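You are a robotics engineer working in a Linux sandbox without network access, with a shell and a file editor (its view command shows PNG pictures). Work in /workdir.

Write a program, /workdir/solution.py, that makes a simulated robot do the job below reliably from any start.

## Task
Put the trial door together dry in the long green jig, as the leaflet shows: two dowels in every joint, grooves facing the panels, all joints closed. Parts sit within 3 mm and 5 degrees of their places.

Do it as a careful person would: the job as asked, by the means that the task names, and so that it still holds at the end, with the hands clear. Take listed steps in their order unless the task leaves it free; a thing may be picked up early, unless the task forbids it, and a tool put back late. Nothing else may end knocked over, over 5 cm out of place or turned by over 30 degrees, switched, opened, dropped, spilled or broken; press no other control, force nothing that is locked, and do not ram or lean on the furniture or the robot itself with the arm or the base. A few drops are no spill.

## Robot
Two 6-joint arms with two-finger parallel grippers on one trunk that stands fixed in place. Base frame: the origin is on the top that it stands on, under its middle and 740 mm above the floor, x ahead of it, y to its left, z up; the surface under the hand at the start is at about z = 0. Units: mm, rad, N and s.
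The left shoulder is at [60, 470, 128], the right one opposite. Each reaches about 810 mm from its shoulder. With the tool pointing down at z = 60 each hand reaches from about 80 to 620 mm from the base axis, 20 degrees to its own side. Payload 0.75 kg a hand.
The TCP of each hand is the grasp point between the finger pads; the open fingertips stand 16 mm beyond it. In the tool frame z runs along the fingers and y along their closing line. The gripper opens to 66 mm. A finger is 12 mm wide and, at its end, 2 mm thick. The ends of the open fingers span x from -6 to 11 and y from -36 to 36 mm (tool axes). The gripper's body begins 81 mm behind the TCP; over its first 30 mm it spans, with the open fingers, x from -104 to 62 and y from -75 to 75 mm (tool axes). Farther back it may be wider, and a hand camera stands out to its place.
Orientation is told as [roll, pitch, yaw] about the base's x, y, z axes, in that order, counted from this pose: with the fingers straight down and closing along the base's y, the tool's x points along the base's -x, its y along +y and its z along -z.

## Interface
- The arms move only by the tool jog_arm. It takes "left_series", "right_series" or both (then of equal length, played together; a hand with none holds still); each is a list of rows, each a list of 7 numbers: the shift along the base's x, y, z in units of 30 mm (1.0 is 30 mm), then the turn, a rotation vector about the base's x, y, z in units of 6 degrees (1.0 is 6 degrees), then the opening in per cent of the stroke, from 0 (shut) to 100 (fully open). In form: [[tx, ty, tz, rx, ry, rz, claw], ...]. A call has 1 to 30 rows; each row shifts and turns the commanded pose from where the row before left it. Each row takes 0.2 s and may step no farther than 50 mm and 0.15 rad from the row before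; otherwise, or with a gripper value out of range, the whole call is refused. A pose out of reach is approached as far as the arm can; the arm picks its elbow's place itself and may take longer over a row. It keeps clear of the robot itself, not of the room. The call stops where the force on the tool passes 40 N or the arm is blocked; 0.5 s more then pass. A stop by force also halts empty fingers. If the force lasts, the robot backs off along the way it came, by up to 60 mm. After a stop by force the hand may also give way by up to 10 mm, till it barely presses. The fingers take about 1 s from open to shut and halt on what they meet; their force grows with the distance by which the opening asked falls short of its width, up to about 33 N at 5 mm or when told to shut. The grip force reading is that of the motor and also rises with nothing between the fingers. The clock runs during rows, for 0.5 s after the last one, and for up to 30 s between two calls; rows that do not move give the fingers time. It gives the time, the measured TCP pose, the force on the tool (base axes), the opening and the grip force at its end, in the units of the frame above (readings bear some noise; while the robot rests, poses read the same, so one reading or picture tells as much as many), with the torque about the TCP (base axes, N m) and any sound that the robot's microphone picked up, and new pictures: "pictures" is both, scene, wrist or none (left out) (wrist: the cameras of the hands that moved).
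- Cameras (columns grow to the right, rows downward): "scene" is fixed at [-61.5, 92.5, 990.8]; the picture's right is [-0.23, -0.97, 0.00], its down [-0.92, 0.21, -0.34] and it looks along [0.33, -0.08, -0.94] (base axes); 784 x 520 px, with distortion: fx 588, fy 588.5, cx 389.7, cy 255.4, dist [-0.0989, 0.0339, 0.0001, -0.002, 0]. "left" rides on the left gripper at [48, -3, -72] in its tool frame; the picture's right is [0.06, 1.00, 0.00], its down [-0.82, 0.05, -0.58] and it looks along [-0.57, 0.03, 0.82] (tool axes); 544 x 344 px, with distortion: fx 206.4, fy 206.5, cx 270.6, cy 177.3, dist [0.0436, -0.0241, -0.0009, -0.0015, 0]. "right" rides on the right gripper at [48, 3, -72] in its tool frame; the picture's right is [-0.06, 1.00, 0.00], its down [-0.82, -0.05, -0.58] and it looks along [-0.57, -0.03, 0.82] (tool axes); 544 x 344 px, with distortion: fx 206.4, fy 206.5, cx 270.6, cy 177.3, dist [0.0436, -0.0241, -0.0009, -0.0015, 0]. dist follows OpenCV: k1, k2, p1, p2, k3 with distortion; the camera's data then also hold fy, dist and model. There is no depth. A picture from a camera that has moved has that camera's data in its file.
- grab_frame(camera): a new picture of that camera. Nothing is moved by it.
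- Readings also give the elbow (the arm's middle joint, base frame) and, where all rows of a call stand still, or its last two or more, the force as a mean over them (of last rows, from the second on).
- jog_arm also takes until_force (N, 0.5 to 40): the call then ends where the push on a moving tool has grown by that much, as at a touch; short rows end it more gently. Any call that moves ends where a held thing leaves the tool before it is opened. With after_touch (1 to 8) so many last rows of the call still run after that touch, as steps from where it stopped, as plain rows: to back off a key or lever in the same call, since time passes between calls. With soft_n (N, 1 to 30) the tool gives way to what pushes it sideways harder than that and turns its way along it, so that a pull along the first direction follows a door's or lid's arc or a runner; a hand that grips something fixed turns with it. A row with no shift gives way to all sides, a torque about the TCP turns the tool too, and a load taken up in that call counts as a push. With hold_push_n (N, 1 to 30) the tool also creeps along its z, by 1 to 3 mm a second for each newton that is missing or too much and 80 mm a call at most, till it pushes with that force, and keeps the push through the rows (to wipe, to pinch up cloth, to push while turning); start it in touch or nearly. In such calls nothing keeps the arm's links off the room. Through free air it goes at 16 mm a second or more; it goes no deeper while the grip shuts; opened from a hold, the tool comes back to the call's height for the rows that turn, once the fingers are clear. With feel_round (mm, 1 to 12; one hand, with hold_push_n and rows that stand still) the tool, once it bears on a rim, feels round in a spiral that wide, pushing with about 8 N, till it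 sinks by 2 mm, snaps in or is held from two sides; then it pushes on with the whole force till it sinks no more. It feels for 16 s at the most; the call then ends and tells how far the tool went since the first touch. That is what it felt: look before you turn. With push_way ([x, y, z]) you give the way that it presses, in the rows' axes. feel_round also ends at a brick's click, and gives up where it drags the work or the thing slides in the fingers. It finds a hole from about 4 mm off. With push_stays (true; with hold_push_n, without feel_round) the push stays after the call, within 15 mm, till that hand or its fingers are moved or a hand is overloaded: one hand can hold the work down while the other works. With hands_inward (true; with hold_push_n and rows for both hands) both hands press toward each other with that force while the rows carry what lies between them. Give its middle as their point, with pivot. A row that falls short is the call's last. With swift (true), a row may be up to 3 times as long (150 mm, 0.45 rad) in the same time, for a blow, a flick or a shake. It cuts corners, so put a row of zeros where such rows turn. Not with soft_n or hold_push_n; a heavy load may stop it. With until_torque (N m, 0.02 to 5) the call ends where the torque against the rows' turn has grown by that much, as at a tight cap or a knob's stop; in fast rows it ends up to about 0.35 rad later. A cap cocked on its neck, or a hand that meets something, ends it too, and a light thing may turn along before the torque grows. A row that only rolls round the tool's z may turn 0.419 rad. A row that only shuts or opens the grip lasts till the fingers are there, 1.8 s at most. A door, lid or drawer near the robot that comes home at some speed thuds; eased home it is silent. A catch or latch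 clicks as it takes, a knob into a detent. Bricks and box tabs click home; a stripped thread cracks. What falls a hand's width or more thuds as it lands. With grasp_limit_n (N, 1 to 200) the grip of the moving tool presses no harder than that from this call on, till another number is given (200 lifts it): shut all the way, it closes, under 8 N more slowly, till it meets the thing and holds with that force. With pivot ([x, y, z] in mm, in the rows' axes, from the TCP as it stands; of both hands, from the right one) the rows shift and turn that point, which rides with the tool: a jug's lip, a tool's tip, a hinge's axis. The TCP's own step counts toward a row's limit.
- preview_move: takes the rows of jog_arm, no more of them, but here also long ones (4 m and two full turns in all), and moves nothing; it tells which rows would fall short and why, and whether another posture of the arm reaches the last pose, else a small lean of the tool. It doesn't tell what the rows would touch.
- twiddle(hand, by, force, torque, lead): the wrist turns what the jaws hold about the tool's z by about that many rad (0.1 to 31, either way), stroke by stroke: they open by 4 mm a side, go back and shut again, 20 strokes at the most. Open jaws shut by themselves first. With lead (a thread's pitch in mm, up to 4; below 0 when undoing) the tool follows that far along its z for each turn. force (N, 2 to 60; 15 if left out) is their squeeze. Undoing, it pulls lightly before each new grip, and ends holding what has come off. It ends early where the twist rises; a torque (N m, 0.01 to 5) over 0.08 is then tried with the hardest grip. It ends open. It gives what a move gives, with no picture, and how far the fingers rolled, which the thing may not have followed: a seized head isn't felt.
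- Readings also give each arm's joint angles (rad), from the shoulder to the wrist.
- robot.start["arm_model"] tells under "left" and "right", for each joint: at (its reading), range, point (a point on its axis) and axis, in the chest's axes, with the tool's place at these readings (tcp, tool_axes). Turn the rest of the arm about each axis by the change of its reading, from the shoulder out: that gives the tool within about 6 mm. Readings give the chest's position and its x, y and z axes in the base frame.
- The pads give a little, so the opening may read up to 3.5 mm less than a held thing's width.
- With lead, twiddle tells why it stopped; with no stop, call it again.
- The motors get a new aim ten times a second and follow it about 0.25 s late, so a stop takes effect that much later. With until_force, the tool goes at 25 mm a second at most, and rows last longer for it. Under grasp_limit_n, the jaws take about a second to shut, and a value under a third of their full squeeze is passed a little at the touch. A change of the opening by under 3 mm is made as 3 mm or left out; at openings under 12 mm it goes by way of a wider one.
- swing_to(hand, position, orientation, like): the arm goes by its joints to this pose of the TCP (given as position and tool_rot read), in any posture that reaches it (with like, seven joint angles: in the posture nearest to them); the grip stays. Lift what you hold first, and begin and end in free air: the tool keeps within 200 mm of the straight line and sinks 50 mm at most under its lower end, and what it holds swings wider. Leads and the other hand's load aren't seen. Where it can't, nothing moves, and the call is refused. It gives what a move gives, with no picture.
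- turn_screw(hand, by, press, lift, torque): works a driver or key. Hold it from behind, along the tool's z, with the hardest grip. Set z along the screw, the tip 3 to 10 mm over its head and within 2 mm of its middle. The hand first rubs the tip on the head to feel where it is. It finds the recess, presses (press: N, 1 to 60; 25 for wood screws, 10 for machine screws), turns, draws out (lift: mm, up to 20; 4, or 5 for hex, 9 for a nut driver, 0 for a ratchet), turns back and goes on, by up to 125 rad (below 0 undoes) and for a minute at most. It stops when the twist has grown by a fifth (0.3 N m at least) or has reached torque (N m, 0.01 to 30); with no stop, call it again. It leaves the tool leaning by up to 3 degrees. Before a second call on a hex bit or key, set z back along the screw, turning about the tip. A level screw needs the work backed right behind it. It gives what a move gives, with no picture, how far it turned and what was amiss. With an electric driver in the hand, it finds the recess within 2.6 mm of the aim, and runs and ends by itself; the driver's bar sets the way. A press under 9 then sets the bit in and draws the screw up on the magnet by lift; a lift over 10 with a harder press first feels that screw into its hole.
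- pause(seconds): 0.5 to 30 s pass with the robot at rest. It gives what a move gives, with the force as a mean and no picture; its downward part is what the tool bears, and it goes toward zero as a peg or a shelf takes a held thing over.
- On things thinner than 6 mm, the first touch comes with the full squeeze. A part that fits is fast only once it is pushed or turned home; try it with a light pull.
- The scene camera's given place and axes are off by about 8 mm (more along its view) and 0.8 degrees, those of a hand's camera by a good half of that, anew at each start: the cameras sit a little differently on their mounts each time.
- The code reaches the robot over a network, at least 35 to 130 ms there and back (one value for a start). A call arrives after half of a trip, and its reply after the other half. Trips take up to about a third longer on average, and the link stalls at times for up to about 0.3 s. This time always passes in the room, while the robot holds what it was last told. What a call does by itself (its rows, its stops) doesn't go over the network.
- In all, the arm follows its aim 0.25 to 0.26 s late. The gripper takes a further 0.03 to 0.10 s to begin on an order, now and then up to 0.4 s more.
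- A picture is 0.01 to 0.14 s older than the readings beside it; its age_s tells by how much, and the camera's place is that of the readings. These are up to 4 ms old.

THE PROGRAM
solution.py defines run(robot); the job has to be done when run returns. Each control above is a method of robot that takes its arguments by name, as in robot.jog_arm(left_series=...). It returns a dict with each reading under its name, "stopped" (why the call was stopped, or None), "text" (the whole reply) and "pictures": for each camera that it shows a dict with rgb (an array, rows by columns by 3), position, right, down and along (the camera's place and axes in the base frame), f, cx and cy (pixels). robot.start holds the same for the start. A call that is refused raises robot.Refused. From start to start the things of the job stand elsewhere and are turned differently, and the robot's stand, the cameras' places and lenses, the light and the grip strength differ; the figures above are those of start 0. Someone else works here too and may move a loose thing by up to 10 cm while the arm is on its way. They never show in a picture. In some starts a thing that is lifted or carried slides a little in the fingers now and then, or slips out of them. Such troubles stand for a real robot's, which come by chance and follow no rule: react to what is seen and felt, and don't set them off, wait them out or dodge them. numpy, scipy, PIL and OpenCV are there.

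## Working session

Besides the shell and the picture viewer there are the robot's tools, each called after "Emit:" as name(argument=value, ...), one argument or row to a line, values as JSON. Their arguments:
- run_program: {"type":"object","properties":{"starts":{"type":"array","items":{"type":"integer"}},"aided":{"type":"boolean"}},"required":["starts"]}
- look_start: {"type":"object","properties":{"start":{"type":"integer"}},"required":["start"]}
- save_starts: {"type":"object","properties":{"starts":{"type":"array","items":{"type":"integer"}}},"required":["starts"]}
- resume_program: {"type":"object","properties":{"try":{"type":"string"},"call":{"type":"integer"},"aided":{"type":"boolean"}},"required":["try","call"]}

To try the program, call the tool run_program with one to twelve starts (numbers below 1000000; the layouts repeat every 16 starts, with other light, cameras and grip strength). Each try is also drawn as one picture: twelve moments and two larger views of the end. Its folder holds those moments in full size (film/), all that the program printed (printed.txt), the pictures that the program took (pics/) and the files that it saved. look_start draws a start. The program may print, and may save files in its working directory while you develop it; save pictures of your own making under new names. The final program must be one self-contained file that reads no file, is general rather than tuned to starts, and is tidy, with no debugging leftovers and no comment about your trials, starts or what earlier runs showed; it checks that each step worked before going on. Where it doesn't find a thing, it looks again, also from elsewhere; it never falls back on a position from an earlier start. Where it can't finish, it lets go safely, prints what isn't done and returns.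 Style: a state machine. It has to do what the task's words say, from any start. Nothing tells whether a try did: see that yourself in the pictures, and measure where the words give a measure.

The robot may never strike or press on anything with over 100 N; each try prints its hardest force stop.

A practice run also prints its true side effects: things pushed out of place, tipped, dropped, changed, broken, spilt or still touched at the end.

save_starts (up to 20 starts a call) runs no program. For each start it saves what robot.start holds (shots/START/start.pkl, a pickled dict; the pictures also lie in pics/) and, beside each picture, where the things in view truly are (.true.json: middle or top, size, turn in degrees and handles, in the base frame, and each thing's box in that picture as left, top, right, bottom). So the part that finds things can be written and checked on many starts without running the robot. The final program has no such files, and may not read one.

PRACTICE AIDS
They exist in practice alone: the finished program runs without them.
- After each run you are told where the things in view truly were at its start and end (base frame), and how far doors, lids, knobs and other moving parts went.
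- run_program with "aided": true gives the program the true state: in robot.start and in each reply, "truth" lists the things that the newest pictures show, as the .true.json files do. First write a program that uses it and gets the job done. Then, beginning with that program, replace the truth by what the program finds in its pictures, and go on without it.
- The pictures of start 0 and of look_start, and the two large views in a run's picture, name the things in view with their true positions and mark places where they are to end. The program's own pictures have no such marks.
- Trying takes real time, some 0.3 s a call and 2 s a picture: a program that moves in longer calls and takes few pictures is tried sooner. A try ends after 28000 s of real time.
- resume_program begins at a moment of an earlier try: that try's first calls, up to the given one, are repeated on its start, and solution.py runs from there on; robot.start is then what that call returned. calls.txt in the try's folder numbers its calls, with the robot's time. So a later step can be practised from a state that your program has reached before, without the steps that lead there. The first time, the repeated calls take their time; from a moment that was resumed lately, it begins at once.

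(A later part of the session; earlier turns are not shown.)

```bash
cd /workdir && cat src/a_core.py src/b_shapes.py
```

```text
"""Dry assembly of the trial door: two rails, three uprights, two panels and twelve dowels.

The shapes of the parts are known; their places are found in pictures.  One Kalman filter holds
the poses of all things together with the errors of the arms' joints and of the cameras' mounts,
and every picture refines it by the edges that it shows.  A state machine works down the leaflet.
Units are mm and rad.  Poses are 4 x 4 matrices in the base frame.
"""
from collections import Counter
from itertools import product, takewhile

import cv2
import numpy as np
from numpy.linalg import inv, norm
from scipy.spatial.distance import cdist
from scipy.spatial.transform import Rotation

# ---------------------------------------------------------------------------------- geometry

X, Y, Z = np.eye(3)
DEG = np.pi / 180


def rot(vector):
    return cv2.Rodrigues(np.asarray(vector, float))[0]


def rotvec(matrix):
    return Rotation.from_matrix(matrix[:3, :3]).as_rotvec()


def pose(position=(0, 0, 0), rotation=np.eye(3)):
    T = np.eye(4)
    T[:3, :3], T[:3, 3] = rotation, position
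    return T


def turn(vector, about=(0, 0, 0)):
    return pose(about - rot(vector) @ about, rot(vector))


def apply(T, points):
    return points @ T[:3, :3].T + T[:3, 3]


def adjoint(T):
    """Takes a small shift and turn from T's own axes into those that T is given in."""
    A = np.kron(np.eye(2), T[:3, :3])
    A[:3, 3:] = np.cross(T[:3, 3], T[:3, :3].T).T
    return A


def difference(goal, now):
    """The shift and the turn, in base axes, that lead from one pose to another."""
    return np.r_[goal[:3, 3] - now[:3, 3], rotvec(goal[:3, :3] @ now[:3, :3].T)]


def span(a, b):
    """How far apart two poses are, a turn being counted by the way that the wrist goes."""
    cosine = ((a[:3, :3] * b[:3, :3]).sum() - 1) / 2
    return max(norm(a[:3, 3] - b[:3, 3]), 220 * np.arccos(np.clip(cosine, -1, 1)))


def shifted(T, d):
    """The pose that has this difference from another."""
    return pose(T[:3, 3] + d[:3], rot(d[3:]) @ T[:3, :3])


def straight(start, goal, step):
    """Poses along the straight way to a goal, at most a step apart."""
    count = int(span(goal, start) / step) + 1
    return [shifted(start, difference(goal, start) * (k + 1) / count) for k in range(count)]


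def unit(v):
    return v / (norm(v, axis=-1, keepdims=True) + 1e-12)


def box_distance(points, half):
    """How far points lie outside a box round the origin; below zero inside it."""
    outside = np.abs(points) - half
    return norm(np.maximum(outside, 0), axis=-1) + np.minimum(outside.max(-1), 0)


def raised(T, height):
    return pose(height * Z) @ T


HALF_TURN = turn(Z * np.pi)

# -------------------------------------------------------------------------------- kinematics

SIDE = {"left": 1, "right": -1}
OTHER = {"left": "right", "right": "left"}
TOOL_DOWN = np.diag([-1.0, 1.0, -1.0])
UPPER_ARM, FOREARM, HAND = np.array([60.0, 0, 300]), 300.0, 199.7


def shoulder(hand):
    return np.array([60.0, 470 * SIDE[hand], 128])


def forward(hand, q):
    """The tool's pose, and for each of the six joints the twist of its axis (as columns)."""
    roll = -SIDE[hand] * Z
    links = (0 * Z, UPPER_ARM, FOREARM * Z, 0 * Z, 0 * Z, HAND * Z)
    point, R, points, axes = shoulder(hand), np.eye(3), [], []
    for axis, angle, link in zip((roll, Y, Y, roll, Y, roll), q, links):
        points.append(point)
        axes.append(R @ axis)
        R = R @ rot(axis * angle)
        point = point + R @ link
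    return pose(point, R), np.c_[np.cross(points, axes), axes].T


def effects(hand, q, point):
    """The shift of a point that rides with the tool, and the turn, that each joint gives (as columns)."""
    tool, axes = forward(hand, q)
    return adjoint(pose(-apply(tool, point))) @ axes


def inverse(hand, T):
    """Joint angles for a tool pose, elbow up; the arm is stretched toward what it cannot reach."""
    sign, upper = -SIDE[hand], norm(UPPER_ARM)
    wrist = T[:3, 3] - HAND * T[:3, 2] - shoulder(hand)
    bend = np.arccos(np.clip((wrist @ wrist - upper**2 - FOREARM**2) / (2 * upper * FOREARM), -1, 1))
    waist = np.arctan2(wrist[1], wrist[0])
    lean = np.arctan2(norm(wrist[:2]), wrist[2])
    lean -= np.arctan2(FOREARM * np.sin(bend), upper + FOREARM * np.cos(bend))
    crank = np.arctan2(UPPER_ARM[0], UPPER_ARM[2])
    R = (rot(Z * waist) @ rot(Y * (lean + bend))).T @ T[:3, :3]
    return np.array([sign * waist, lean - crank, bend + crank, sign * np.arctan2(R[1, 2], R[0, 2]),
                     np.arccos(np.clip(R[2, 2], -1, 1)), sign * np.arctan2(R[2, 1], -R[2, 0])])


def elbow(hand, q):
    return shoulder(hand) + rot(-SIDE[hand] * Z * q[0]) @ rot(Y * q[1]) @ UPPER_ARM


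def comfortable(hand, q, spare=0.0):
    """Whether a posture has so many degrees of travel to spare, and its elbow keeps off the wall on the left."""
    low, high = np.array([(26, -120, 15, -165), (150, 120, 121, 165)])
    within = (q[2:] / DEG > low + spare) & (q[2:] / DEG < high - spare)
    return within.all() and elbow(hand, q)[1] < 502


def read_pose(reply, hand):
    tilt = Rotation.from_euler("xyz", reply[hand + "_tool_rot"]).as_matrix()
    return pose(reply[hand + "_position"], tilt @ TOOL_DOWN)


def read_posture(reply, hand):
    """The joint readings, refined by the finer reading of the tool's pose."""
    q = np.delete(reply[hand + "_joint angles"], 2)
    weight = np.repeat([1 / 150, 2.0], 3)
    J, off = effects(hand, q, 0 * Z) * weight[:, None], difference(read_pose(reply, hand), forward(hand, q)[0])
    return q + np.linalg.solve(J.T @ J + np.eye(6), J.T @ (weight * off))


def pointing(heading, tilt=0.0):
    """The tool's axes when its camera looks toward a heading and the fingers are tilted that way too."""
    return rot(Z * heading * DEG) @ rot(-Y * tilt * DEG) @ TOOL_DOWN


# ------------------------------------------------------------------------------------ shapes
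# A shape's origin is the middle of its underside: x is through the door, y along it and z up.

THICK, WIDE, GROOVE_DEEP = 12.0, 42.0, 5.0
RAIL_LONG, RAIL_HIGH, UPRIGHT_LONG = 346.0, 42.0, 180.0
PANEL_THICK, PANEL_WIDE, PANEL_HIGH = 5.0, 118.0, 189.0
DOWEL_THICK, DOWEL_LONG = 6.0, 35.0
JOINTS, HOLES = (152.0, 0.0, -152.0), (10.0, -10.0)
RAIL_BORE, UPRIGHT_BORE = 15.0, 21.0
JIG_PLATE, JIG_FLOOR, JIG_TOP = 9.0, 12.0, 36.0
HOLDER_FLOOR, HOLDER_TOP = 5.0, 36.0
RACK_TOP, RACK_FLOOR, RACK_PITCH = 20.0, 8.0, 28.0

BENCH, WOOD, GREEN, WHITE, GREY, SAGE, HOLE, BEECH, VAGUE, BACKDROP = range(10)
COLOURS = np.array([(165, 125, 95), (195, 142, 80), (110, 150, 115), (240, 232, 222), (160, 152, 145),
                    (145, 170, 130), (40, 30, 20), (230, 190, 140), (0, 0, 0), (165, 125, 95)], float)


def box(paint, x, y, z):
    """Each extent is a pair of limits, or one number for a half width about zero."""
    return np.array([np.sort(e) if np.ndim(e) else (-e, e) for e in (x, y, z)], float).T, paint


def hole(y, z):
    return y, z - 0.05, z + 0.05, DOWEL_THICK / 2, HOLE


class Shape:
    """Boxes and upright cylinders (y, bottom, top, radius, paint), with points along their edges."""

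    def __init__(self, paint, boxes=(), pegs=()):
        self.paint, self.boxes, self.pegs = paint, list(boxes), list(pegs)
        limits = [b for b, _ in boxes] + [box(0, r, (y - r, y + r), (a, b))[0] for y, a, b, r, _ in pegs]
        self.limits = np.array([np.min(limits, (0, 1)), np.max(limits, (0, 1))])
        self.size = self.limits[1] - self.limits[0]
        self.footprint = np.ptp([b for b, p in boxes if p == paint] or limits, (0, 1))[:2]
        self.corners = np.stack(np.meshgrid(*self.limits.T), -1).reshape(-1, 3)
        points, ways = [], []
        for (low, high), _ in boxes:
            for axis in range(3):
                count = int((high - low)[axis] / 1.5)
                for u, v in ((0, 0), (0, 1), (1, 0), (1, 1)):
                    share = np.c_[(np.arange(count) + 0.5) / max(count, 1), np.full((count, 2), (u, v))]
                    points.append(low + np.roll(share, axis, 1) * (high - low))
                    ways.append(np.tile(np.eye(3)[axis], (count, 1)))
        ring = np.array([rot(Z * a) @ X for a in np.arange(24) * 15 * DEG])
        for y, _, top, radius, colour in pegs:
            if colour == HOLE:
                points.append(ring * radius + (0, y, top))
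                ways.append(np.cross(Z, ring))
        self.points = np.vstack(points + [np.zeros((0, 3))])
        self.ways = np.vstack(ways + [np.zeros((0, 3))])

    def distance(self, points):
        return box_distance(points - self.limits.mean(0), self.size / 2)

    def edges(self, eye):
        """Points on the edges and their directions; a dowel's outline depends on the eye's place."""
        points, ways = [self.points], [self.ways]
        for y, bottom, top, radius, colour in self.pegs:
            if colour == HOLE:
                continue
            toward = (eye - y * Y) * (1, 1, 0)
            half = np.arccos(min(radius / norm(toward), 1))
            heights = np.arange(bottom + 1, top - 0.5, 0.7)[:, None]
            for angle in (half, -half):
                points.append(y * Y + rot(Z * angle) @ unit(toward) * radius * 1.001 + heights * Z)
                ways.append(np.tile(Z, (len(heights), 1)))
            ring = np.array([rot(Z * a) @ unit(toward) for a in np.linspace(-1.2, 1.2, 9)])
            for level, sign in ((top, -1), (top, 1), (bottom, 1)):
                points.append(sign * ring * radius + (0, y, level))
                ways.append(np.cross(Z, ring))
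        return np.vstack(points), np.vstack(ways)

    def cast(self, eye, rays):
        """For each ray: how far along it the shape is hit, the paint there and the face's axis."""
        slope = 1 / np.where(np.abs(rays) < 1e-9, 1e-9, rays)
        depth, paint, face = np.full(len(rays), np.inf), np.zeros(len(rays), int), np.zeros(len(rays), int)

        def slabs(limits, rows):
            a, b = (limits[0] - eye) * slope[rows], (limits[1] - eye) * slope[rows]
            return np.minimum(a, b), np.maximum(a, b)

        def enter(near, far, colour):
            first = near.max(1)
            hit = (first < far.min(1)) & (first > 0) & (first < depth[rows])
            depth[rows[hit]], paint[rows[hit]], face[rows[hit]] = first[hit], colour, near.argmax(1)[hit]

        near, far = slabs(self.limits, slice(None))
        rows = np.flatnonzero(np.maximum(near.max(1), 0) < far.min(1))
        if len(rows):
            for limits, colour in self.boxes:
                enter(*slabs(limits, rows), colour)
            for y, bottom, top, radius, colour in self.pegs:
                near, far = slabs(np.array([bottom * Z, top * Z]), rows)
                flat, off = rays[rows, :2], eye[:2] - (0, y)
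                a, b = (flat**2).sum(1) + 1e-12, flat @ off
                root = np.sqrt(np.maximum(b * b - a * (off @ off - radius**2), 0))
                near[:, :2], far[:, :2] = ((-b - root) / a)[:, None], ((-b + root) / a)[:, None]
                enter(near, far, colour)
        return depth, paint, face


def rail_shape(groove_up):
    half, floor = RAIL_LONG / 2, RAIL_HIGH - GROOVE_DEEP
    cheeks = [box(WHITE, (3 * s, 6 * s), half, (0, RAIL_HIGH)) for s in (1, -1)]
    if not groove_up:
        return Shape(WHITE, cheeks + [box(WHITE, 3, half, (GROOVE_DEEP, RAIL_HIGH))])
    return Shape(WHITE, cheeks + [box(GREY, 3, half, (0, floor))],
                 [hole(y + dy, floor) for y in JOINTS for dy in HOLES])


def upright_shape(grooves):
    """A muntin has two grooves; a stile has one, on its +y side."""
    half = WIDE / 2
    core = (-half + GROOVE_DEEP * (grooves == 2), half - GROOVE_DEEP)
    cheeks = [box(WHITE, (3 * s, 6 * s), half, (0, UPRIGHT_LONG)) for s in (1, -1)]
    return Shape(WHITE, cheeks + [box(WHITE, 3, core, (0, UPRIGHT_LONG))],
                 [hole(y, UPRIGHT_LONG) for y in HOLES])


JIG = Shape(GREEN, [box(GREEN, 20.2, 200.2, (JIG_PLATE, JIG_TOP)), box(WOOD, 39.5, 200.2, (0, JIG_PLATE))]
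            + [box(VAGUE, x, y, (JIG_TOP, JIG_TOP + 0.1))
               for x, y in ((8.3, 175), (20, (174, 177.5)), (20, (-174, -177.5)))])
RACK = Shape(WOOD, [box(WOOD, 12, 175.5, (0, RACK_TOP))])
FULL_RACK = Shape(WOOD, RACK.boxes, [(RACK_PITCH * (i - 5.5), RACK_TOP, RACK_FLOOR + DOWEL_LONG - 0.7, DOWEL_THICK / 2,
                                      BEECH) for i in range(12)])
LOWER_RAIL, UPPER_RAIL = rail_shape(True), rail_shape(False)
STILE, MUNTIN = UPRIGHTS = upright_shape(1), upright_shape(2)
ANY_UPRIGHT = Shape(WHITE, [box(WHITE, THICK / 2, WIDE / 2, (0, UPRIGHT_LONG))], STILE.pegs)
PANEL = Shape(SAGE, [box(SAGE, PANEL_THICK / 2, PANEL_WIDE / 2, (0, PANEL_HIGH))])
DOWEL = Shape(BEECH, pegs=[(0, 0.7, DOWEL_LONG - 0.7, DOWEL_THICK / 2, BEECH)])

# The outline of the finger on the +y side as its camera sees it, from the pad's plane, in tool axes.
FINGER = np.array([(15.5, 14.6, -20), (8.2, 0.7, 16), (8.2, 0, 16), (-2, 0, 16), (-13.2, 3.1, -20)])
FINGERTIP, PALM = np.array([(3.0, 0, 16), (10, 0, -75)])


def finger_outline(sign, opening):
    return (FINGER + Y * opening / 2) * (1, sign, 1)


# Rows of balls (centre and radius) that cover a finger and the rest of the hand, in tool axes.
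FINGER_BALLS = np.vstack([np.linspace(*row) for row in (
    ((1, 1.5, 13.5, 3), (-12, 13, -45, 11), 10), ((5, 1.5, 13.5, 3), (14, 13, -45, 11), 10),
    ((1, 9, -25, 8), (1, 14, -70, 13), 4), ((-12, 14, -65, 13), (14, 14, -65, 13), 2))])
HAND_BALLS = np.vstack([np.linspace(*row) for row in (
    ((-10, -65, -92, 13), (-10, 65, -92, 13), 9), ((10, -65, -92, 13), (10, 65, -92, 13), 9),
    ((53, 0, -81, 15), (25, 0, -100, 12), 3), ((-30, 0, -125, 34), (-80, 0, -128, 34), 3),
    ((0, 0, -125, 38), (0, 0, -HAND, 38), 4))])


def arm_balls(hand, q, opening):
    """Balls in the base frame that cover an arm."""
    tool, middle = forward(hand, q)[0], elbow(hand, q)
    finger = FINGER_BALLS + (0, opening / 2, 0, 0)
    balls = np.vstack([finger, finger * (1, -1, 1, 1), HAND_BALLS])
    balls[:, :3] = apply(tool, balls[:, :3])
    return np.vstack([balls, np.linspace(balls[-1], (*middle, 42), 9),
                      np.linspace((*middle, 50), (*shoulder(hand), 60), 6)])
```

```bash
cd /workdir && cat src/e_motion.py
```

```text
# ------------------------------------------------------------------------------------ motion

class Trouble(Exception):
    """A step did not go as it should."""


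# What stands fixed round the station, as poses and half sizes: the camera's post, the walls on the left
# and behind the bench, and the two leaflets as far forward as they may lean.
FIXTURES = [(pose((0, 0, 400)), (25, 25, 400)), (pose((300, 700, 400)), (900, 90, 900)),
            (pose((760, 0, 400)), (90, 1200, 900))]
FIXTURES += [(pose((465, y, 0), rot(Y * 31 * DEG)) @ pose((50, 0, 150)), (50, 290, 150)) for y in (40, -780)]
ROW_UNITS = np.repeat([30, 6 * DEG], 3)
LEVERS = np.array([450, 450, 350, 220, 220, 180])  # about how far the hand goes as each joint turns


def joint_line(start, end, step):
    return list(np.linspace(start, end, int(norm((end - start) * LEVERS) / step) + 2)[1:])


class Space:
    """The room that an arm and its load have among the things and beside the other arm."""

    def __init__(self, rig, hand, floor=36.0, ignore=(), other_poses=(), opening=None):
        world, other = rig.world, OTHER[hand]
        self.hand, self.floor, self.opening = hand, floor, opening or max(rig.width(hand), rig.arms[hand].opening)
        boxes = FIXTURES + [(world.place(b) @ pose(b.shape.limits.mean(0)), b.shape.size / 2)
                            for b in world.bodies if b.bearer != hand and b not in ignore]
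        self.frames, self.halves = inv([T for T, _ in boxes]), np.array([half for _, half in boxes])
        self.other = np.vstack([arm_balls(other, inverse(other, T), rig.width(other))
                                for T in other_poses or [world.tool(other)]])
        self.load = np.zeros((0, 4))
        for body in world.bodies:
            if body.bearer == hand:
                radius, (low, high) = body.shape.size[0] / 2, body.shape.limits
                grid = [np.linspace(a + radius, b - radius, 1 + int((b - a) / 18)) for a, b in zip(low, high)]
                centres = apply(body.place.value, np.stack(np.meshgrid(*grid), -1).reshape(-1, 3))
                self.load = np.c_[centres, np.full(len(centres), radius)]

    def gaps(self, T, spare=0.0):
        """The arm's gap to each obstacle at a pose of the tool; the last is far below zero if it is out of reach."""
        q = inverse(self.hand, T)
        balls = np.vstack([arm_balls(self.hand, q, self.opening), np.c_[apply(T, self.load[:, :3]), self.load[:, 3]]])
        centres, radii = balls[:, :3], balls[:, 3]
        local = centres @ self.frames[:, :3, :3].transpose(0, 2, 1) + self.frames[:, None, :3, 3]
        things = box_distance(local, self.halves[:, None])
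        arm = (cdist(centres, self.other[:, :3]) - self.other[:, 3]).min(1) - 10
        gaps = (np.vstack([things, arm, centres[:, 2] - self.floor]) - radii).min(1)
        return np.append(gaps, 1000 if comfortable(self.hand, q, spare) else -1000)

    def room(self, T, spare=0.0):
        return self.gaps(T, spare).min()

    def route(self, start, goal, margin=18.0):
        """Waypoints of a short way that keeps a margin, which may shrink toward what is near the way's ends."""
        random, ends = np.random.default_rng(0), [(T, self.gaps(T)) for T in (start, goal)]

        def free(q):
            T, wanted = forward(self.hand, q)[0], margin
            for end, gaps in ends:
                way = span(T, end)
                wanted = np.minimum(wanted, np.r_[gaps[:-1] - 2 + 0.08 * way, gaps[-1] if way < 50 else margin])
            return np.allclose(inverse(self.hand, T), q) and (self.gaps(T) >= wanted).all()

        def grow(tree, aim):
            branch = min(tree, key=lambda path: norm((path[-1] - aim) * LEVERS))
            steps = list(takewhile(free, joint_line(branch[-1], aim, 12)))
            tree += [branch + steps[:count] for count in (len(steps) // 2, len(steps)) if count]
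            return branch + steps

        roots = np.array([inverse(self.hand, T) for T in (start, goal)])
        trees, aim, paths = [[[root]] for root in roots], roots[1], [None, None]
        for attempt in range(1500):
            first = attempt % 2
            paths[first] = grow(trees[first], aim)
            paths[1 - first] = grow(trees[1 - first], paths[first][-1])
            if np.allclose(paths[0][-1], paths[1][-1]):
                break
            share = np.clip(random.uniform(-0.5, 1.5), 0, 1)
            aim = (1 - share, share) @ roots + random.normal(0, random.choice((25, 60, 150)), 6) / LEVERS
        else:
            raise Trouble("there is no free way")
        way = paths[0] + paths[1][-2::-1]
        for _ in range(80 * bool(attempt)):
            a, b = sorted(random.choice(len(way), 2, replace=False))
            shortcut = joint_line(way[a], way[b], 12)
            if len(shortcut) < b - a and all(map(free, random.permutation(shortcut))):
                way[a + 1:b + 1] = shortcut
        return [forward(self.hand, q)[0] for q in way[:0:-2][::-1]]


class Arm:
    """The commanded state of an arm, and the dead band that friction gives each of its joints."""

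    # The middle and the half width of the bands, and what each mm of lever of the hand's weight adds to them.
    MIDDLE = DEG * np.array([(0, 0.21, -0.04, 0.03, -0.07, 0), (0, -0.00344, -0.00084, -0.0054, -0.0031, 0)])
    HALF = DEG * np.array([(0.125, 0.16, 0.22, 0.155, 0.225, 0.12), (0, 0.0021, 0.00085, 0.0004, 0.0005, 0)])
    SCATTER = np.repeat([0.38, 0.13 * DEG], 3)  # of the pose that a call ends at
    GIVE = DEG / np.array([3000, 4000, 7000, 1800, 2800, 1000])  # of each joint, for a torque of 1 N mm

    def __init__(self, hand, reply):
        self.hand, self.aim, self.opening = hand, read_pose(reply, hand), 66.0

    def lead(self, q, ways):
        """By how much the command has to lead joints that move these ways, or that are to stay put."""
        lever = -effects(self.hand, q, -100 * Z)[2]
        return self.MIDDLE[0] + self.MIDDLE[1] * lever + np.sign(ways) * (self.HALF[0] + self.HALF[1] * abs(lever))

    def commands(self, q, postures, strain=0.0):
        """Commanded poses that take the joints through postures and ease them to rest; a strain makes them push."""
        aims, ways = [self.aim], np.zeros(6)
        for count, posture in enumerate(postures, 1):
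            change = posture - q
            moves = np.abs(change) > np.where(change * ways > 0, 0.0, 0.02 * DEG)
            q, ways = q + change * moves, np.where(moves, change, ways)
            command = q + self.lead(q, ways) + strain * min(count / 3, 1)
            aims += straight(aims[-1], forward(self.hand, command)[0], 31)
        almost = shifted(aims[-1], 0.07 * difference(aims[-2], aims[-1]))
        return [*aims[1:-1], almost, aims[-1], aims[-1], aims[-1]]

    def rows(self, aims):
        rows = []
        for aim in aims:
            step = np.round(difference(aim, self.aim) / ROW_UNITS, 3)
            rows.append([*map(float, step), float(np.clip(self.opening / 0.66, 0, 100))])
            self.aim = shifted(self.aim, step * ROW_UNITS)
        return rows


class Rig:
    """The robot, moved in true poses: its errors, as far as the world knows them, are allowed for."""

    def __init__(self, robot):
        self.robot, self.reply = robot, robot.start
        self.arms = {h: Arm(h, self.reply) for h in SIDE}
        told = {name: Picture(name, data, self.reply).told for name, data in self.reply["pictures"].items()}
        self.world = World(told["scene"], {h: inv(read_pose(self.reply, h)) @ told[h] for h in SIDE},
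                           {h: read_posture(self.reply, h) for h in SIDE})

    def take(self, reply):
        self.reply = reply
        for hand in SIDE:
            self.world.moved(hand, read_posture(reply, hand))

    def width(self, hand):
        return self.reply[hand + "_grip_width"]

    def force(self, hand):
        return np.array(self.reply.get(hand + "_mean force", self.reply[hand + "_ft_force"]))

    def picture(self, camera):
        data = self.robot.grab_frame(camera=camera)["pictures"][camera]
        return self.world.mask(Picture(camera, data, self.reply))

    def play(self, aims, **options):
        """Sends commanded poses, one for each row.  Tells whether the call was cut short."""
        count = max(map(len, aims.values()))
        for first in range(0, count, 30):
            series = {h + "_series": self.arms[h].rows((a + a[-1:] * count)[first:min(first + 30, count)])
                      for h, a in aims.items()}
            self.take(self.robot.jog_arm(**series, **options))
            if self.reply["stopped"] or "out of reach" in self.reply["text"]:
                for hand in aims:
                    self.arms[hand].aim = read_pose(self.reply, hand)
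                return True
        return False

    def swing(self, hand, command):
        """Gives the joints a command outright, which leaves the commanded pose exactly known."""
        aim = forward(hand, command)[0]
        angles = Rotation.from_matrix(aim[:3, :3] @ TOOL_DOWN).as_euler("xyz")
        self.take(self.robot.swing_to(hand=hand, position=aim[:3, 3].tolist(), orientation=angles.tolist(),
                                      like=np.insert(command, 2, 0).tolist()))
        self.arms[hand].aim = aim

    def relax(self, hand):
        """Lets an arm stay where it is without pushing."""
        q = self.world.q[hand]
        try:
            self.swing(hand, q + self.arms[hand].lead(q, 0))
        except self.robot.Refused:
            log('  RELAX REFUSED')
            self.play({hand: self.arms[hand].commands(q, [q])})

    def drive(self, aims):
        if self.play(aims):
            for hand in aims:
                self.relax(hand)
            raise Trouble("a move was cut short")

    def follow(self, paths):
        """Takes one arm or both through lists of joint readings."""
        self.drive({hand: self.arms[hand].commands(self.world.q[hand], path) for hand, path in paths.items()})

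    def line(self, hand, waypoints, step=24.0):
        """Joint readings along straight lines through true poses."""
        poses = [self.world.tool(hand)]
        for goal in waypoints:
            poses += straight(poses[-1], goal, step)
        return np.array([inverse(hand, T) - self.world.joint_error(hand) for T in poses[1:]])

    def go(self, hand, *waypoints, step=24.0):
        self.follow({hand: self.line(hand, waypoints, step)})

    def travel(self, hand, goal):
        """Goes to a pose by a way that is clear of everything known."""
        self.go(hand, *Space(self, hand).route(self.world.tool(hand), goal))

    def effects(self, hand, point):
        return effects(hand, self.world.q[hand] + self.world.joint_error(hand), point)

    def nudge(self, hand, goal, point, limits):
        """A fine move by only those joints that are worth their scatter, judged at a point of the tool."""
        wanted = np.r_[difference(goal @ pose(point), self.world.tool(hand) @ pose(point)) / limits, np.zeros(6)]
        gains = np.r_[self.effects(hand, point) / np.reshape(limits, (6, 1)), np.eye(6) / (6 * DEG)]
        scatter = np.minimum(norm(inv(self.effects(hand, 0 * Z)) * Arm.SCATTER, axis=1), 0.2 * DEG)
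        choices = []
        for used in list(product((0, 1), repeat=6))[1:]:
            change = np.linalg.lstsq(gains * used, wanted, rcond=1e-9)[0] * used
            left = np.abs(gains @ change - wanted)
            choices.append((norm(np.maximum(left, 8 * left - 4))**2 + norm(gains * used * scatter)**2, change))
        q, change = self.world.q[hand], min(choices, key=lambda choice: choice[0])[1]
        self.follow({hand: joint_line(q, q + change, 8)})

    def bring(self, hand, goal, point, leeway):
        """Moves an empty hand straight to a pose, till a point of it is within so much of its place."""
        self.go(hand, goal, step=7)
        for _ in range(5):
            if (np.abs(apply(goal, point) - apply(self.world.tool(hand), point)) < leeway).all():
                return
            self.nudge(hand, goal, point, (*leeway, 0.025, 0.025, 0.025))

    def sink(self, hand, point, depth):
        """Joint readings that lower a point of the tool by the shoulder alone, so that it cannot stray."""
        q = self.world.q[hand]
        return joint_line(q, q - np.eye(6)[1] * depth / self.effects(hand, point)[2, 1], 3)

    def steer(self, hand, point, shift):
        """Joint readings that shift a point of the tool a little by the shoulder and the wrist, which rub least."""
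        joints = np.eye(6)[:, [1, 3, 4, 5]]
        return self.world.q[hand] + joints @ np.linalg.solve(self.effects(hand, point)[[0, 1, 2, 5]] @ joints, [*shift, 0])

    def stroke(self, hand, path, point, sway=(), force=0.0, pace=1.0, slack=False):
        """Commands to follow a path in touch and bear down; a slack stroke does not insist on the path's start.

        Meanwhile a point of the tool sways along x and y, and about z and y, by as many of these as are given.
        """
        gains, sway = self.effects(hand, point), np.pad(sway, (0, 4 - len(sway)))
        moves = np.vstack([np.pad(inv(gains[[0, 1, 5], 3:]).T, ((0, 0), (3, 0))), inv(gains)[:, 4]])
        path = [*path] + [path[-1]] * (26 - len(path) if sway.any() else 3 * bool(force))
        k = np.arange(1, len(path) + 1)[:, None]
        figure = np.sin(pace * k * (1.1, 0.75, 0.55, 1.1)) * np.minimum(np.minimum(k, k[::-1] - 1) / 6, 1) * sway
        start = path[0] if slack else self.world.q[hand]
        return self.arms[hand].commands(start, path + figure @ moves, -gains[2] * Arm.GIVE * force)

    def sweep(self, hand, *stroke, **how):
        self.drive({hand: self.stroke(hand, *stroke, **how)})

    def jaws(self, hand, opening):
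        self.arms[hand].opening = opening
        self.play({hand: [self.arms[hand].aim] * 3})


class Touch:
    """A hand's fingertips on a point of a seated part, which belongs at a level and leans by so much."""

    def __init__(self, rig, hand, tip, level, lean):
        self.rig, self.hand, self.tip, self.lean = rig, hand, tip, lean
        self.drift = np.array([level / 250, 0])  # by which a hand strays as it presses
        self.aim = np.append(apply(rig.world.tool(hand), tip)[:2] - lean, level)

    def off(self):
        return apply(self.rig.world.tool(self.hand), self.tip) - self.aim

    def stroke(self, sway, force):
        """Commands for a round of pressing, which also steers the door toward plumb."""
        off = self.off()[:2]
        self.drift = np.clip(self.drift + 0.2 * (off - self.lean), -2, 2) * any(sway)
        self.lean = self.lean - np.clip(0.6 * self.lean, -1.5, 1.5)
        shift = np.append(-np.clip(0.6 * off, -1.5, 1.5) - self.drift, -0.5)
        return self.rig.stroke(self.hand, [self.rig.steer(self.hand, self.tip, shift)], self.tip, sway, force)


class Palm(Touch):
    """A hand's palm on a seated part, with the pose that the hand has when the part is home."""

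    def __init__(self, rig, hand, home):
        self.rig, self.hand, self.tip, self.home = rig, hand, PALM, home
        self.drift, self.aim = np.zeros(2), apply(home, PALM)

    def stroke(self, sway, force):
        off = self.off()
        self.drift = np.clip(self.drift + 0.3 * off[:2], -2, 2)
        goal = pose([*-self.drift, off[2] - 0.5]) @ self.home
        return self.rig.stroke(self.hand, self.rig.line(self.hand, [goal]), PALM, sway, force + 5, slack=True)
```

```bash
cd /workdir && sed -n 1,400p src/f_job.py
```

```text
# ----------------------------------------------------------------------------------- the job

HOME = {"left": pose((350, 460, 300), pointing(-45)), "right": pose((340, -540, 300), pointing(60))}
SLIDE_HEIGHT = {STILE: 27.0, MUNTIN: 27.0, PANEL: 36.0}  # at which a part passes over the dowels to its neighbour
APPROACH = 13.0  # the gap up to which a part is carried before it is aimed by sight

# How far a part is likely to shift and turn, in its own axes: in the fingers between two looks, and off its seat.
HELD_PLAY = np.array([0.003, 0.12, 0.2, 0.003, 1e-4, 1e-4])
RACKED_PLAY = (0.2, 0.2, 0.3, 0.005, 0.005, 1e-4)
SEATED_PLAY = {LOWER_RAIL: (0.2, 0.5, 0.05, 1e-4, 1e-4, 3e-4), DOWEL: (0.1, 0.1, 0.5, 0.01, 0.01, 1e-4),
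               STILE: (0.15, 0.15, 0.25, 0.005, 0.008, 0.004), MUNTIN: (0.15, 0.15, 0.25, 0.005, 0.008, 0.004),
               PANEL: (0.3, 1, 0.4, 0.003, 0.008, 0.003), UPPER_RAIL: (1.2, 0.6, 0.8, 0.004, 0.008, 0.004)}

# The state that mends it when a state goes wrong, and how often a state is entered for one piece at the most.
REMEDIES = {"take_stock": "survey", "choose": "search", "reach": "search", "grasp": "let_go", "hoist": "carry",
            "slide": "back_off", "poise": "back_off", "lower": "lift", "thread": "lift", "push": "lift",
            "press": "revisit", "check": "regrip", "regrip": "let_go", "straighten": "let_go",
            "give_up": "withdraw", "withdraw": "retire", "retire": "report"}
PATIENCE = {"poise": 30, "lower": 30, "lift": 30, "check": 14}

# Where the left hand looks round from, counted from the jig's middle, with heading and tilt.  The right mirrors it.
OUTLOOKS = (((-40, 170, 260), 0, 0), ((60, 290, 290), -90, 0), ((-10, 170, 270), 50, 0), ((-80, 130, 140), 0, 20),
            ((-30, 150, 120), -70, 0), ((0, 170, 200), -90, 30), ((110, 190, 260), -20, 0))


class Piece:
    """A place in the door: what goes there, on which piece it sits and where, and which hand puts it there."""

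    def __init__(self, name, shape, hand, support, seat, sideways=0):
        self.name, self.shape, self.hand, self.support, self.seat = name, shape, hand, support, seat
        self.sideways = sideways  # it is slid in from its own +y (1) or -y (-1), so that groove and panel meet
        self.body = self.grip = None
        self.entry = {LOWER_RAIL: JIG_TOP - JIG_FLOOR, PANEL: GROOVE_DEEP, UPPER_RAIL: DOWEL_LONG - UPRIGHT_BORE,
                      DOWEL: support and support.shape.size[2] - seat[2, 3]}.get(shape, DOWEL_LONG - RAIL_BORE)


def next_aim(misses, spread):
    """The offset from its seat at which a part is likeliest to enter, after it has not at these."""
    offsets = np.mgrid[-16:17, -16:17, -8:9].reshape(3, -1).T * np.divide(spread, 4)
    odds = (1 + norm(offsets / spread, axis=1) ** 2 / 3) ** -2.5
    for miss in misses:
        odds *= 1 - 0.85 * np.exp(-norm(offsets - miss, axis=1) ** 2 / 1.5)
    return offsets[odds.argmax()]


def leaflet(jig, first_side):
    """The pieces in the leaflet's order.  Uprights and panels, whose order is free, begin on the given side."""
    rail = Piece("bottom rail", LOWER_RAIL, "left", jig, pose(JIG_FLOOR * Z))
    groove = RAIL_HIGH - GROOVE_DEEP
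    filling = [Piece("right stile", STILE, "left", rail, pose((0, JOINTS[2], RAIL_HIGH))),
               Piece("right panel", PANEL, "right", rail, pose((0, JOINTS[2] / 2, groove))),
               Piece("muntin", MUNTIN, "left", rail, pose((0, JOINTS[1], RAIL_HIGH))),
               Piece("left panel", PANEL, "right", rail, pose((0, JOINTS[0] / 2, groove))),
               Piece("left stile", STILE, "left", rail, pose((0, JOINTS[0], RAIL_HIGH)) @ HALF_TURN)]
    lower, upper = [], []
    for upright, hand in zip(filling[::-2], ("left", "left", "right")):
        for y in sorted(HOLES, reverse=hand == "right"):
            bore = pose(upright.seat[:3, 3] + y * Y)
            lower.append(Piece("dowel under the " + upright.name, DOWEL, hand, rail, raised(bore, -RAIL_BORE)))
            upper.append(Piece("dowel in the " + upright.name, DOWEL, hand, upright,
                               inv(upright.seat) @ raised(bore, UPRIGHT_LONG - UPRIGHT_BORE)))
    top = Piece("top rail", UPPER_RAIL, "right", rail, pose((RAIL_HIGH + UPRIGHT_LONG) * Z))
    filling = filling[::-SIDE[first_side]]
    for piece in filling[1:]:
        piece.sideways = -SIDE[first_side] * round(piece.seat[1, 1])
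    return [rail, *lower, *filling, *upper, top]


class Job:
    """The state machine.  Each state is a method that returns the name of the next one."""

    def __init__(self, robot):
        self.rig = Rig(robot)
        self.world = self.rig.world
        self.state, self.trouble, self.visits = "survey", None, Counter()
        self.todo, self.done, self.misses, self.pictures, self.watched = [], [], [], [], {}
        self.jig = self.rack = self.piece = self.part = self.source = self.hand = None

    def run(self):
        while self.state:
            self.visits[self.state] += 1
            if self.visits[self.state] > PATIENCE.get(self.state, 7):
                self.state = "give_up"
            if self.state != 'take_stock': save(self, '%s %s t=%.0f' % (self.state, self.piece and self.piece.name, self.rig.reply['time_s']))
            try:
                self.state = getattr(self, self.state)()
            except (Trouble, self.rig.robot.Refused) as trouble:
                log('TROUBLE', self.state, trouble)
                lost = self.holding() and not self.pinched()
                self.state, self.trouble = "let_go" if lost else REMEDIES.get(self.state, self.state), str(trouble)

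    # -- looking

    def outlooks(self, hand):
        """The poses to look round from; each time that they are used again they differ."""
        middle, side = self.world.place(self.jig)[:3, 3] * (1, 1, 0), SIDE[hand]
        again = (0, 1, -1)[(self.visits["survey"] + self.visits["search"] - 1) % 3]
        return [pose(middle + np.multiply(place, (1, side, 1)) + 15 * again * X, pointing((heading + 10 * again) * side, tilt))
                for place, heading, tilt in OUTLOOKS]

    def look(self, cameras, seated=()):
        """Takes pictures, and fits the jig, the rack and these seated bodies to them."""
        pictures = [self.rig.picture(camera) for camera in cameras]
        shares = [agreement(self.world, pictures, body) for body in (self.jig, self.rack)]
        shares += [self.refit(pictures, body) for body in seated]
        log('  look', np.round(shares, 2))
        return pictures

    def refit(self, pictures, body):
        """Fits a seated body, which may have been pushed a little.  Tells the share of its outline that is found."""
        spread, steady = np.divide(SEATED_PLAY[body.shape], 4), body.shape in (LOWER_RAIL, DOWEL)
        if body is not self.part and not steady:
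            spread *= (1, 1, 0, 1, 1, 0.3) if body.shape is PANEL else (1, 0, 0, 0.1, 1, 0.1)
        return track(self.world, pictures, body, spread, steady=steady)

    def watch(self, hand, target, other_poses):
        """Puts a hand's camera where it sees a point from the front, out of the other arm's way."""
        world, side = self.world, SIDE[hand]
        space = Space(self.rig, hand, other_poses=[world.tool(OTHER[hand]), *other_poses], opening=66.0)
        last, there = self.watched.get(hand, (np.inf, None))
        if norm(target - last) < 30 and span(world.tool(hand), there) < 15 and space.room(there) > 10:
            return
        views = product((180, 210, 250, 300, 360), (45, 33, 57, 22, 70, 12), (72, 60, 82, 48), (12, 21, 34))
        for distance, swing, slant, dip in sorted(views, key=lambda v: abs(np.subtract(v, (0, 45, 72, 0))) @ (1, 2, 2, 3)):
            heading = (swing - 90) * side
            sight, axes = pointing(heading, slant)[:, 2] * distance, pointing(heading, slant - dip)
            T = pose(target - sight - axes @ world.mount[hand].value[:3, 3], axes)
            if space.room(T, 5) > 20 and world.cast(target - sight, sight[None])[0][0] > 1 - 45 / distance:
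                log('  watch', hand, distance, swing, slant, dip)
                self.rig.arms[hand].opening, self.watched[hand] = 66.0, (target, T)
                return self.rig.travel(hand, T)
        raise Trouble("there is no place to watch from")

    def make_way(self, hand, poses):
        """Sends the other arm home if it is in the way of these poses."""
        other = OTHER[hand]
        if Space(self.rig, other, floor=0.0, ignore=self.world.bodies, other_poses=poses).room(self.world.tool(other)) < 15:
            self.rig.travel(other, HOME[other])

    # -- the piece in hand

    def seat(self, piece=None):
        piece = piece or self.piece
        return self.world.place(piece.support.body) @ piece.seat

    def mouth(self):
        """The seat that the part is aimed at: the top rail's goes with the uprights' lean."""
        if self.piece.shape is not UPPER_RAIL:
            return self.seat()
        leans = [apply(self.world.place(p.body) - self.seat(p), UPRIGHT_LONG * Z) for p in self.done if p.shape in UPRIGHTS]
        return pose(np.median(leans, 0) * X) @ self.seat()

    def hover(self, gap):
        """The part's pose at a gap from where it first meets the door."""
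        side = self.piece.sideways
        if not side:
            return self.seat() @ pose((self.piece.entry + gap) * Z)
        aside = pose((0, side * (gap + 4), SLIDE_HEIGHT[self.piece.shape] + 2))
        return self.seat() @ aside @ turn(-3.5 * DEG * side * X, self.lip())

    def poised(self):
        """The pose from which the shoulder alone lowers the part to where it is likeliest to enter the door."""
        piece, way = self.piece, self.rig.effects(self.hand, self.in_tool())[:, 1]
        gap = np.clip(self.height() - piece.entry, 4, 5.5)
        sunk = 3.5 if (piece.shape, piece.support.shape) == (DOWEL, LOWER_RAIL) else 0.5
        half = piece.shape.size[1] / 2
        x, y, ends = next_aim(self.misses, (1, 1, half / 250))
        aim = shifted(self.mouth(), np.array([x, y, piece.entry - sunk, 0, 0, ends / half]))
        return shifted(aim, way / way[2] * (gap + sunk))

    def lip(self):
        """The point of the part that first meets the door."""
        return -self.piece.sideways * self.piece.shape.size[1] / 2 * Y

    def in_tool(self, point=(0, 0, 0)):
        return apply(self.part.place.value, point)

    def pinch(self):
        """The point of the part that lies between the fingers."""
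        return apply(inv(self.world.place(self.part)) @ self.world.tool(self.hand), FINGERTIP - 4 * Z) * (0, 1, 1)

    def neighbours(self):
        """The seated bodies round the present piece's place, from the bottom up."""
        piece = self.piece
        return [p.body for p in self.done if p is not piece and (p.shape, piece.shape) != (DOWEL, DOWEL)
                and abs((inv(self.seat()) @ self.seat(p))[1, 3]) < (p.shape.size[1] + piece.shape.size[1]) / 2 + 20]

    def miss(self, goal, point=(0, 0, 0)):
        """By how much a point of the part, and its axes, are off a pose, in the jig's axes."""
        off = difference(self.world.place(self.part) @ pose(point), goal @ pose(point))
        return (off.reshape(2, 3) @ self.world.place(self.jig)[:3, :3]).ravel()

    def height(self):
        return self.miss(self.seat())[2]

    def plumb(self):
        """The part's pose if it stood as high as it does in a door that is plumb."""
        support = self.piece.support
        return raised(self.seat(support) @ self.piece.seat if support.support else self.seat(), self.height())

    def lean(self):
        return self.miss(self.plumb(), self.piece.shape.size[2] * Z)[0]

    def holding(self):
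        return self.part is not None and self.part.bearer == self.hand

    def pinched(self):
        return abs(self.rig.width(self.hand) - self.piece.shape.size[0] + 1) < 2.2

    def tool_for(self, place):
        return place @ inv(self.part.place.value)

    def look_at_door(self):
        """Fits the seated part and its neighbours, from both hands."""
        share = self.refit(self.look([OTHER[self.hand], self.hand], self.neighbours()), self.part)
        log('  look door', round(share, 2)); save(self)
        return share

    def look_at_load(self, slack=1.0, alone=False):
        """Fits the held part, which may have slid in the fingers."""
        if not self.pinched():
            raise Trouble("the part has left the hand")
        pictures = self.look([self.hand]) if alone else self.look([OTHER[self.hand], self.hand], self.neighbours())
        share = track(self.world, pictures, self.part, slack * HELD_PLAY, self.pinch())
        log('  look load', round(share, 2)); save(self)
        if self.piece.shape is UPPER_RAIL: log('  tops', [apply(self.world.place(p.body) - self.seat(p), UPRIGHT_LONG * Z) for p in self.done if p.shape in (STILE, MUNTIN)])

    def nudge(self, goal, point, limits):
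        """Moves the part unseen till it should be within limits of a pose."""
        for attempt in range(8):
            if (np.abs(self.miss(goal(), point)) < np.multiply(limits, 1 + 0.06 * attempt)).all():
                return
            self.rig.nudge(self.hand, self.tool_for(goal()), self.in_tool(point), limits)
            log('   nudge', fd(self.miss(goal(), point)))

    def settle(self, goal, point, leeway):
        """Moves the part till it is seen near a pose, which is reckoned anew after each look."""
        _, long, high = self.piece.shape.size
        limits = np.r_[leeway, 1.5, np.minimum((min(3 / long, 2.5 / high), 2.5 / high, 1.1 / long), 0.025)]
        for attempt in range(5):
            self.nudge(goal, point, limits)
            self.look_at_load()
            log('  align', fd(self.miss(goal(), point)))
            if (np.abs(self.miss(goal(), point)) < limits * (1.2 + 0.15 * attempt)).all():
                return
        if norm(self.miss(goal(), point)[:2]) > 2.5:
            raise Trouble("the part cannot be brought into line")

    def close_on(self, place):
        """Grips the part, taking it to be at this place."""
        rig, world, hand = self.rig, self.world, self.hand
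        rig.bring(hand, place @ self.piece.grip, FINGERTIP, (0.8, 0.8, 1))
        rig.jaws(hand, 0.0)
        log('  width', rig.width(hand), rig.reply[hand + '_gripper_force'])
        if not self.pinched():
            raise Trouble("the fingers did not close on the part")
        held, pinch = inv(world.tool(hand)) @ world.place(self.part), self.pinch()
        held = turn(np.cross(held[:3, 0], Y * np.sign(held[1, 0])), apply(held, pinch)) @ held
        held[1, 3] -= apply(held, pinch)[1]
        world.put(self.part, hand, held, (0.3, 0.4, 0.4, 0.01, 0.01, 0.008), pinch)

    def grip_top(self):
        """Closes the fingers on the seated part's top, where it would be if the part stood plumb."""
        self.attend()
        top, place = self.piece.shape.size[2] * Z, self.plumb()
        axes = self.overhead(self.hand)[:3, :3]
        self.piece.grip = inv(place) @ pose(apply(place, top - 12 * Z), axes) @ pose(-FINGERTIP)
        self.rig.jaws(self.hand, min(self.piece.shape.size[0] + 20 + 2 * abs(self.lean()), 66))
        self.rig.go(self.hand, raised(place @ self.piece.grip, 20), step=10)
        self.close_on(place)

    def choose_grip(self, hand, sources):
        """One of the part's poses, and a pose of the tool in its axes that suits it there and at its seat."""
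        shape, side = self.piece.shape, SIDE[hand]
        places = self.hover(APPROACH), raised(self.seat(), 9 * (shape in UPRIGHTS))
        space = Space(self.rig, hand, 5.0, [self.part], [HOME[OTHER[hand]]], shape.size[0] + 16)
        facing = HALF_TURN if self.seat()[0, 0] < 0 else np.eye(4)
        depths = {DOWEL: (11,), LOWER_RAIL: (13,)}.get(shape, (20, 16, 12))
        offsets = [y for y in (0, 5, -5, 15, 30, 40, 46) if abs(y) < max(shape.size[1] / 2 - 12, 1)]
        best, least = (None, None), np.inf
        for depth, offset, tilt in product(depths, offsets, range(0, 63, 3)):
            cost = tilt + abs(offset) - depth
            grip = facing @ pose((0, offset * side, shape.size[2] - depth), pointing(-90 * side, tilt)) @ pose(-FINGERTIP)
            if cost >= least or (shape.distance(apply(grip, HAND_BALLS[:, :3])) < HAND_BALLS[:, 3] + 3).any():
                continue
            cost += 2 * max(48 - inverse(hand, places[0] @ grip)[2] / DEG, 0)
            later = min(space.room(place @ grip, 7) for place in places)
            for source in sources:
                room = min(later, *(space.room(raised(source @ grip, up), 4) for up in (0, 25, 50)))
                if room > -1 and cost + 4 * max(5 - room, 0) < least:
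                    best, least = (source, grip), cost + 4 * max(5 - room, 0)
                    log('  grip', hand, depth, offset, tilt, round(room, 1), round(inverse(hand, places[0] @ grip)[2] / DEG))
        return best

    # -- states

    def survey(self):
        """Finds the jig and the rack, and learns the arms' errors while the hands look round."""
        rig, world = self.rig, self.world
        for hand in SIDE:
            if world.tool(hand)[2, 3] < 280:
                rig.play({hand: [raised(rig.arms[hand].aim, up) for up in (20, 40, 60)]})
            rig.swing(hand, inverse(hand, HOME[hand]))
        pictures, world.bodies = [rig.picture(camera) for camera in ("scene", *SIDE)], []
        for shape in (JIG, RACK):
            if not find_standing(world, pictures[:self.visits["survey"]], [shape], 1, (10, 30, 3, 0.003, 0.003, 0.05)):
                raise Trouble("the jig or the dowel rack is not seen")
        self.jig, self.rack = fixed = list(world.bodies)
        for body in fixed:
            if world.place(body)[0, 0] < 0:
                world.turn_about(body)
        place, self.rack.shape = world.place(self.jig), FULL_RACK
        world.put(self.rack, self.jig, inv(place) @ world.place(self.rack), (2, 10, 2, 0.003, 0.003, 0.01))
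        world.put(self.jig, None, place, (18, 18, 2, 0.003, 0.003, 0.02))
        for outlooks in zip(*map(self.outlooks, SIDE)):
            rig.follow({hand: rig.line(hand, [outlook]) for hand, outlook in zip(SIDE, outlooks)})
            pictures += [rig.picture(hand) for hand in SIDE]
        for views in (pictures[3::2], pictures[4::2]):
            world.see_fingers(views[0])
            score = calibrate(world, [world.mask(view) for view in views], fixed)
            log('calibrated', round(score, 2))
            if score < 0.55:
                raise Trouble("a hand's camera does not find the jig")
        eye = world.scene.value[:3, 3]
        sights = [unit(T[:3, 3] - eye) for T in (place, world.place(self.jig))]
        world.scene.value = turn(np.cross(*sights), eye) @ world.scene.value
        world.fade(world.scene, 0.0, np.diag(np.square([8, 8, 14, 0.012, 0.012, 0.012])))
        self.pictures = [world.mask(picture) for picture in pictures if picture.told[2, 3] > 300]

        def shift_rack(count):  # the row of dowels also fits a place or two along
            self.rack.place.value = self.rack.place.value @ pose(count * RACK_PITCH * Y)
            return agreement(world, self.pictures[1:], self.rack, need=np.inf), count

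        shift = world.best_of(shift_rack, range(-2, 3))
        score = calibrate(world, pictures[:1], fixed)
        log('rack', shift, 'scene', round(score, 2))
        rig.take(rig.reply)
        return "take_stock"

    def take_stock(self):
        """Finds the parts, and tells the rails apart by their bores and the uprights by their grooves."""
        rig, world, pictures = self.rig, self.world, self.pictures
        rails = find_standing(world, pictures, [UPPER_RAIL, LOWER_RAIL], 2)
        uprights = find_standing(world, pictures, [ANY_UPRIGHT], 3)
        panels = find_standing(world, pictures, [PANEL], 2)
        if len(rails + uprights + panels) < 7:
            raise Trouble("not all parts are seen")
        floor = RAIL_HIGH - GROOVE_DEEP
        bores = [min(shade(world, pictures, rail, [(0, y + d, floor) for d in HOLES], 8 * Y) for y in JOINTS)
                 for rail in rails]
        rails[int(np.argmin(bores))].shape = LOWER_RAIL
        rig.take(rig.reply)
        top = np.mean([apply(world.place(body), UPRIGHT_LONG * Z) for body in uprights], 0)
        for place, heading, tilt in (((0, -45, 50), 60, 0), ((0, 10, 50), -90, 25)):
            rig.travel("left", pose(top + place, pointing(heading, tilt)))
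            pictures.append(rig.picture("left"))
            world.observe(pictures[-1], self.jig)
        world.bodies = [body for body in world.bodies if body not in uprights]
        uprights = find_standing(world, pictures, [ANY_UPRIGHT], 3)
        if len(uprights) < 3:
            raise Trouble("not all uprights are seen")
        ends = np.array([[shade(world, pictures, body, [(0, y, UPRIGHT_LONG - z) for z in range(10, 100, 10)], 4.5 * X)
                          for y in (WIDE / 2, -WIDE / 2)] for body in uprights])
        log('bores', np.round(bores, 2), 'ends', np.round(ends, 2).tolist())
        for body, (ahead, behind) in zip(uprights, ends):
            body.shape = MUNTIN if max(ahead, behind) == ends.max(1).min() else STILE
            if behind < ahead:
                world.turn_about(body)
        rig.take(rig.reply)
        log('jig', fmt(world.place(self.jig)), [world.errors[h][0].value / DEG for h in SIDE])
        log('\n'.join('%s %s' % (b.shape.size, fmt(inv(world.place(self.jig)) @ world.place(b))) for b in world.bodies[1:]))
        self.rack.shape, self.pictures = RACK, []
        for y, *_ in FULL_RACK.pegs:
            world.add(DOWEL, pose((0, y, RACK_FLOOR)), RACKED_PLAY, self.rack)
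        jig = Piece("jig", JIG, None, None, np.eye(4))
        jig.body = self.jig
        self.visits, self.todo = Counter(), leaflet(jig, "left" if world.place(self.jig)[1, 3] > 25 else "right")
        return "choose"

    def choose(self):
        """Picks the next piece, a part for it, and the way to grip that part."""
        world = self.world
        if not self.todo:
            return "retire"
        self.piece = piece = self.todo[0]
        self.part, self.hand = piece.body, piece.hand
        if piece.body:
            return "revisit"
        spare = [b for b in world.bodies if b.shape is piece.shape and b.bearer in (None, self.rack)]
        if not spare:
            return "search"
        self.part = max(spare, key=lambda b: world.place(b)[:3, 1] @ self.seat()[:3, 1] if piece.shape is STILE else
                        world.place(b)[1, 3] * (SIDE[piece.hand] if piece.shape is DOWEL else 1))
        self.source = source = world.place(self.part)
        sources = [source] + [source @ HALF_TURN] * (piece.shape is not STILE)
        for hand in (piece.hand, OTHER[piece.hand]):
            source, piece.grip = self.choose_grip(hand, sources)
            if source is not None:
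                if source is not sources[0]:
```

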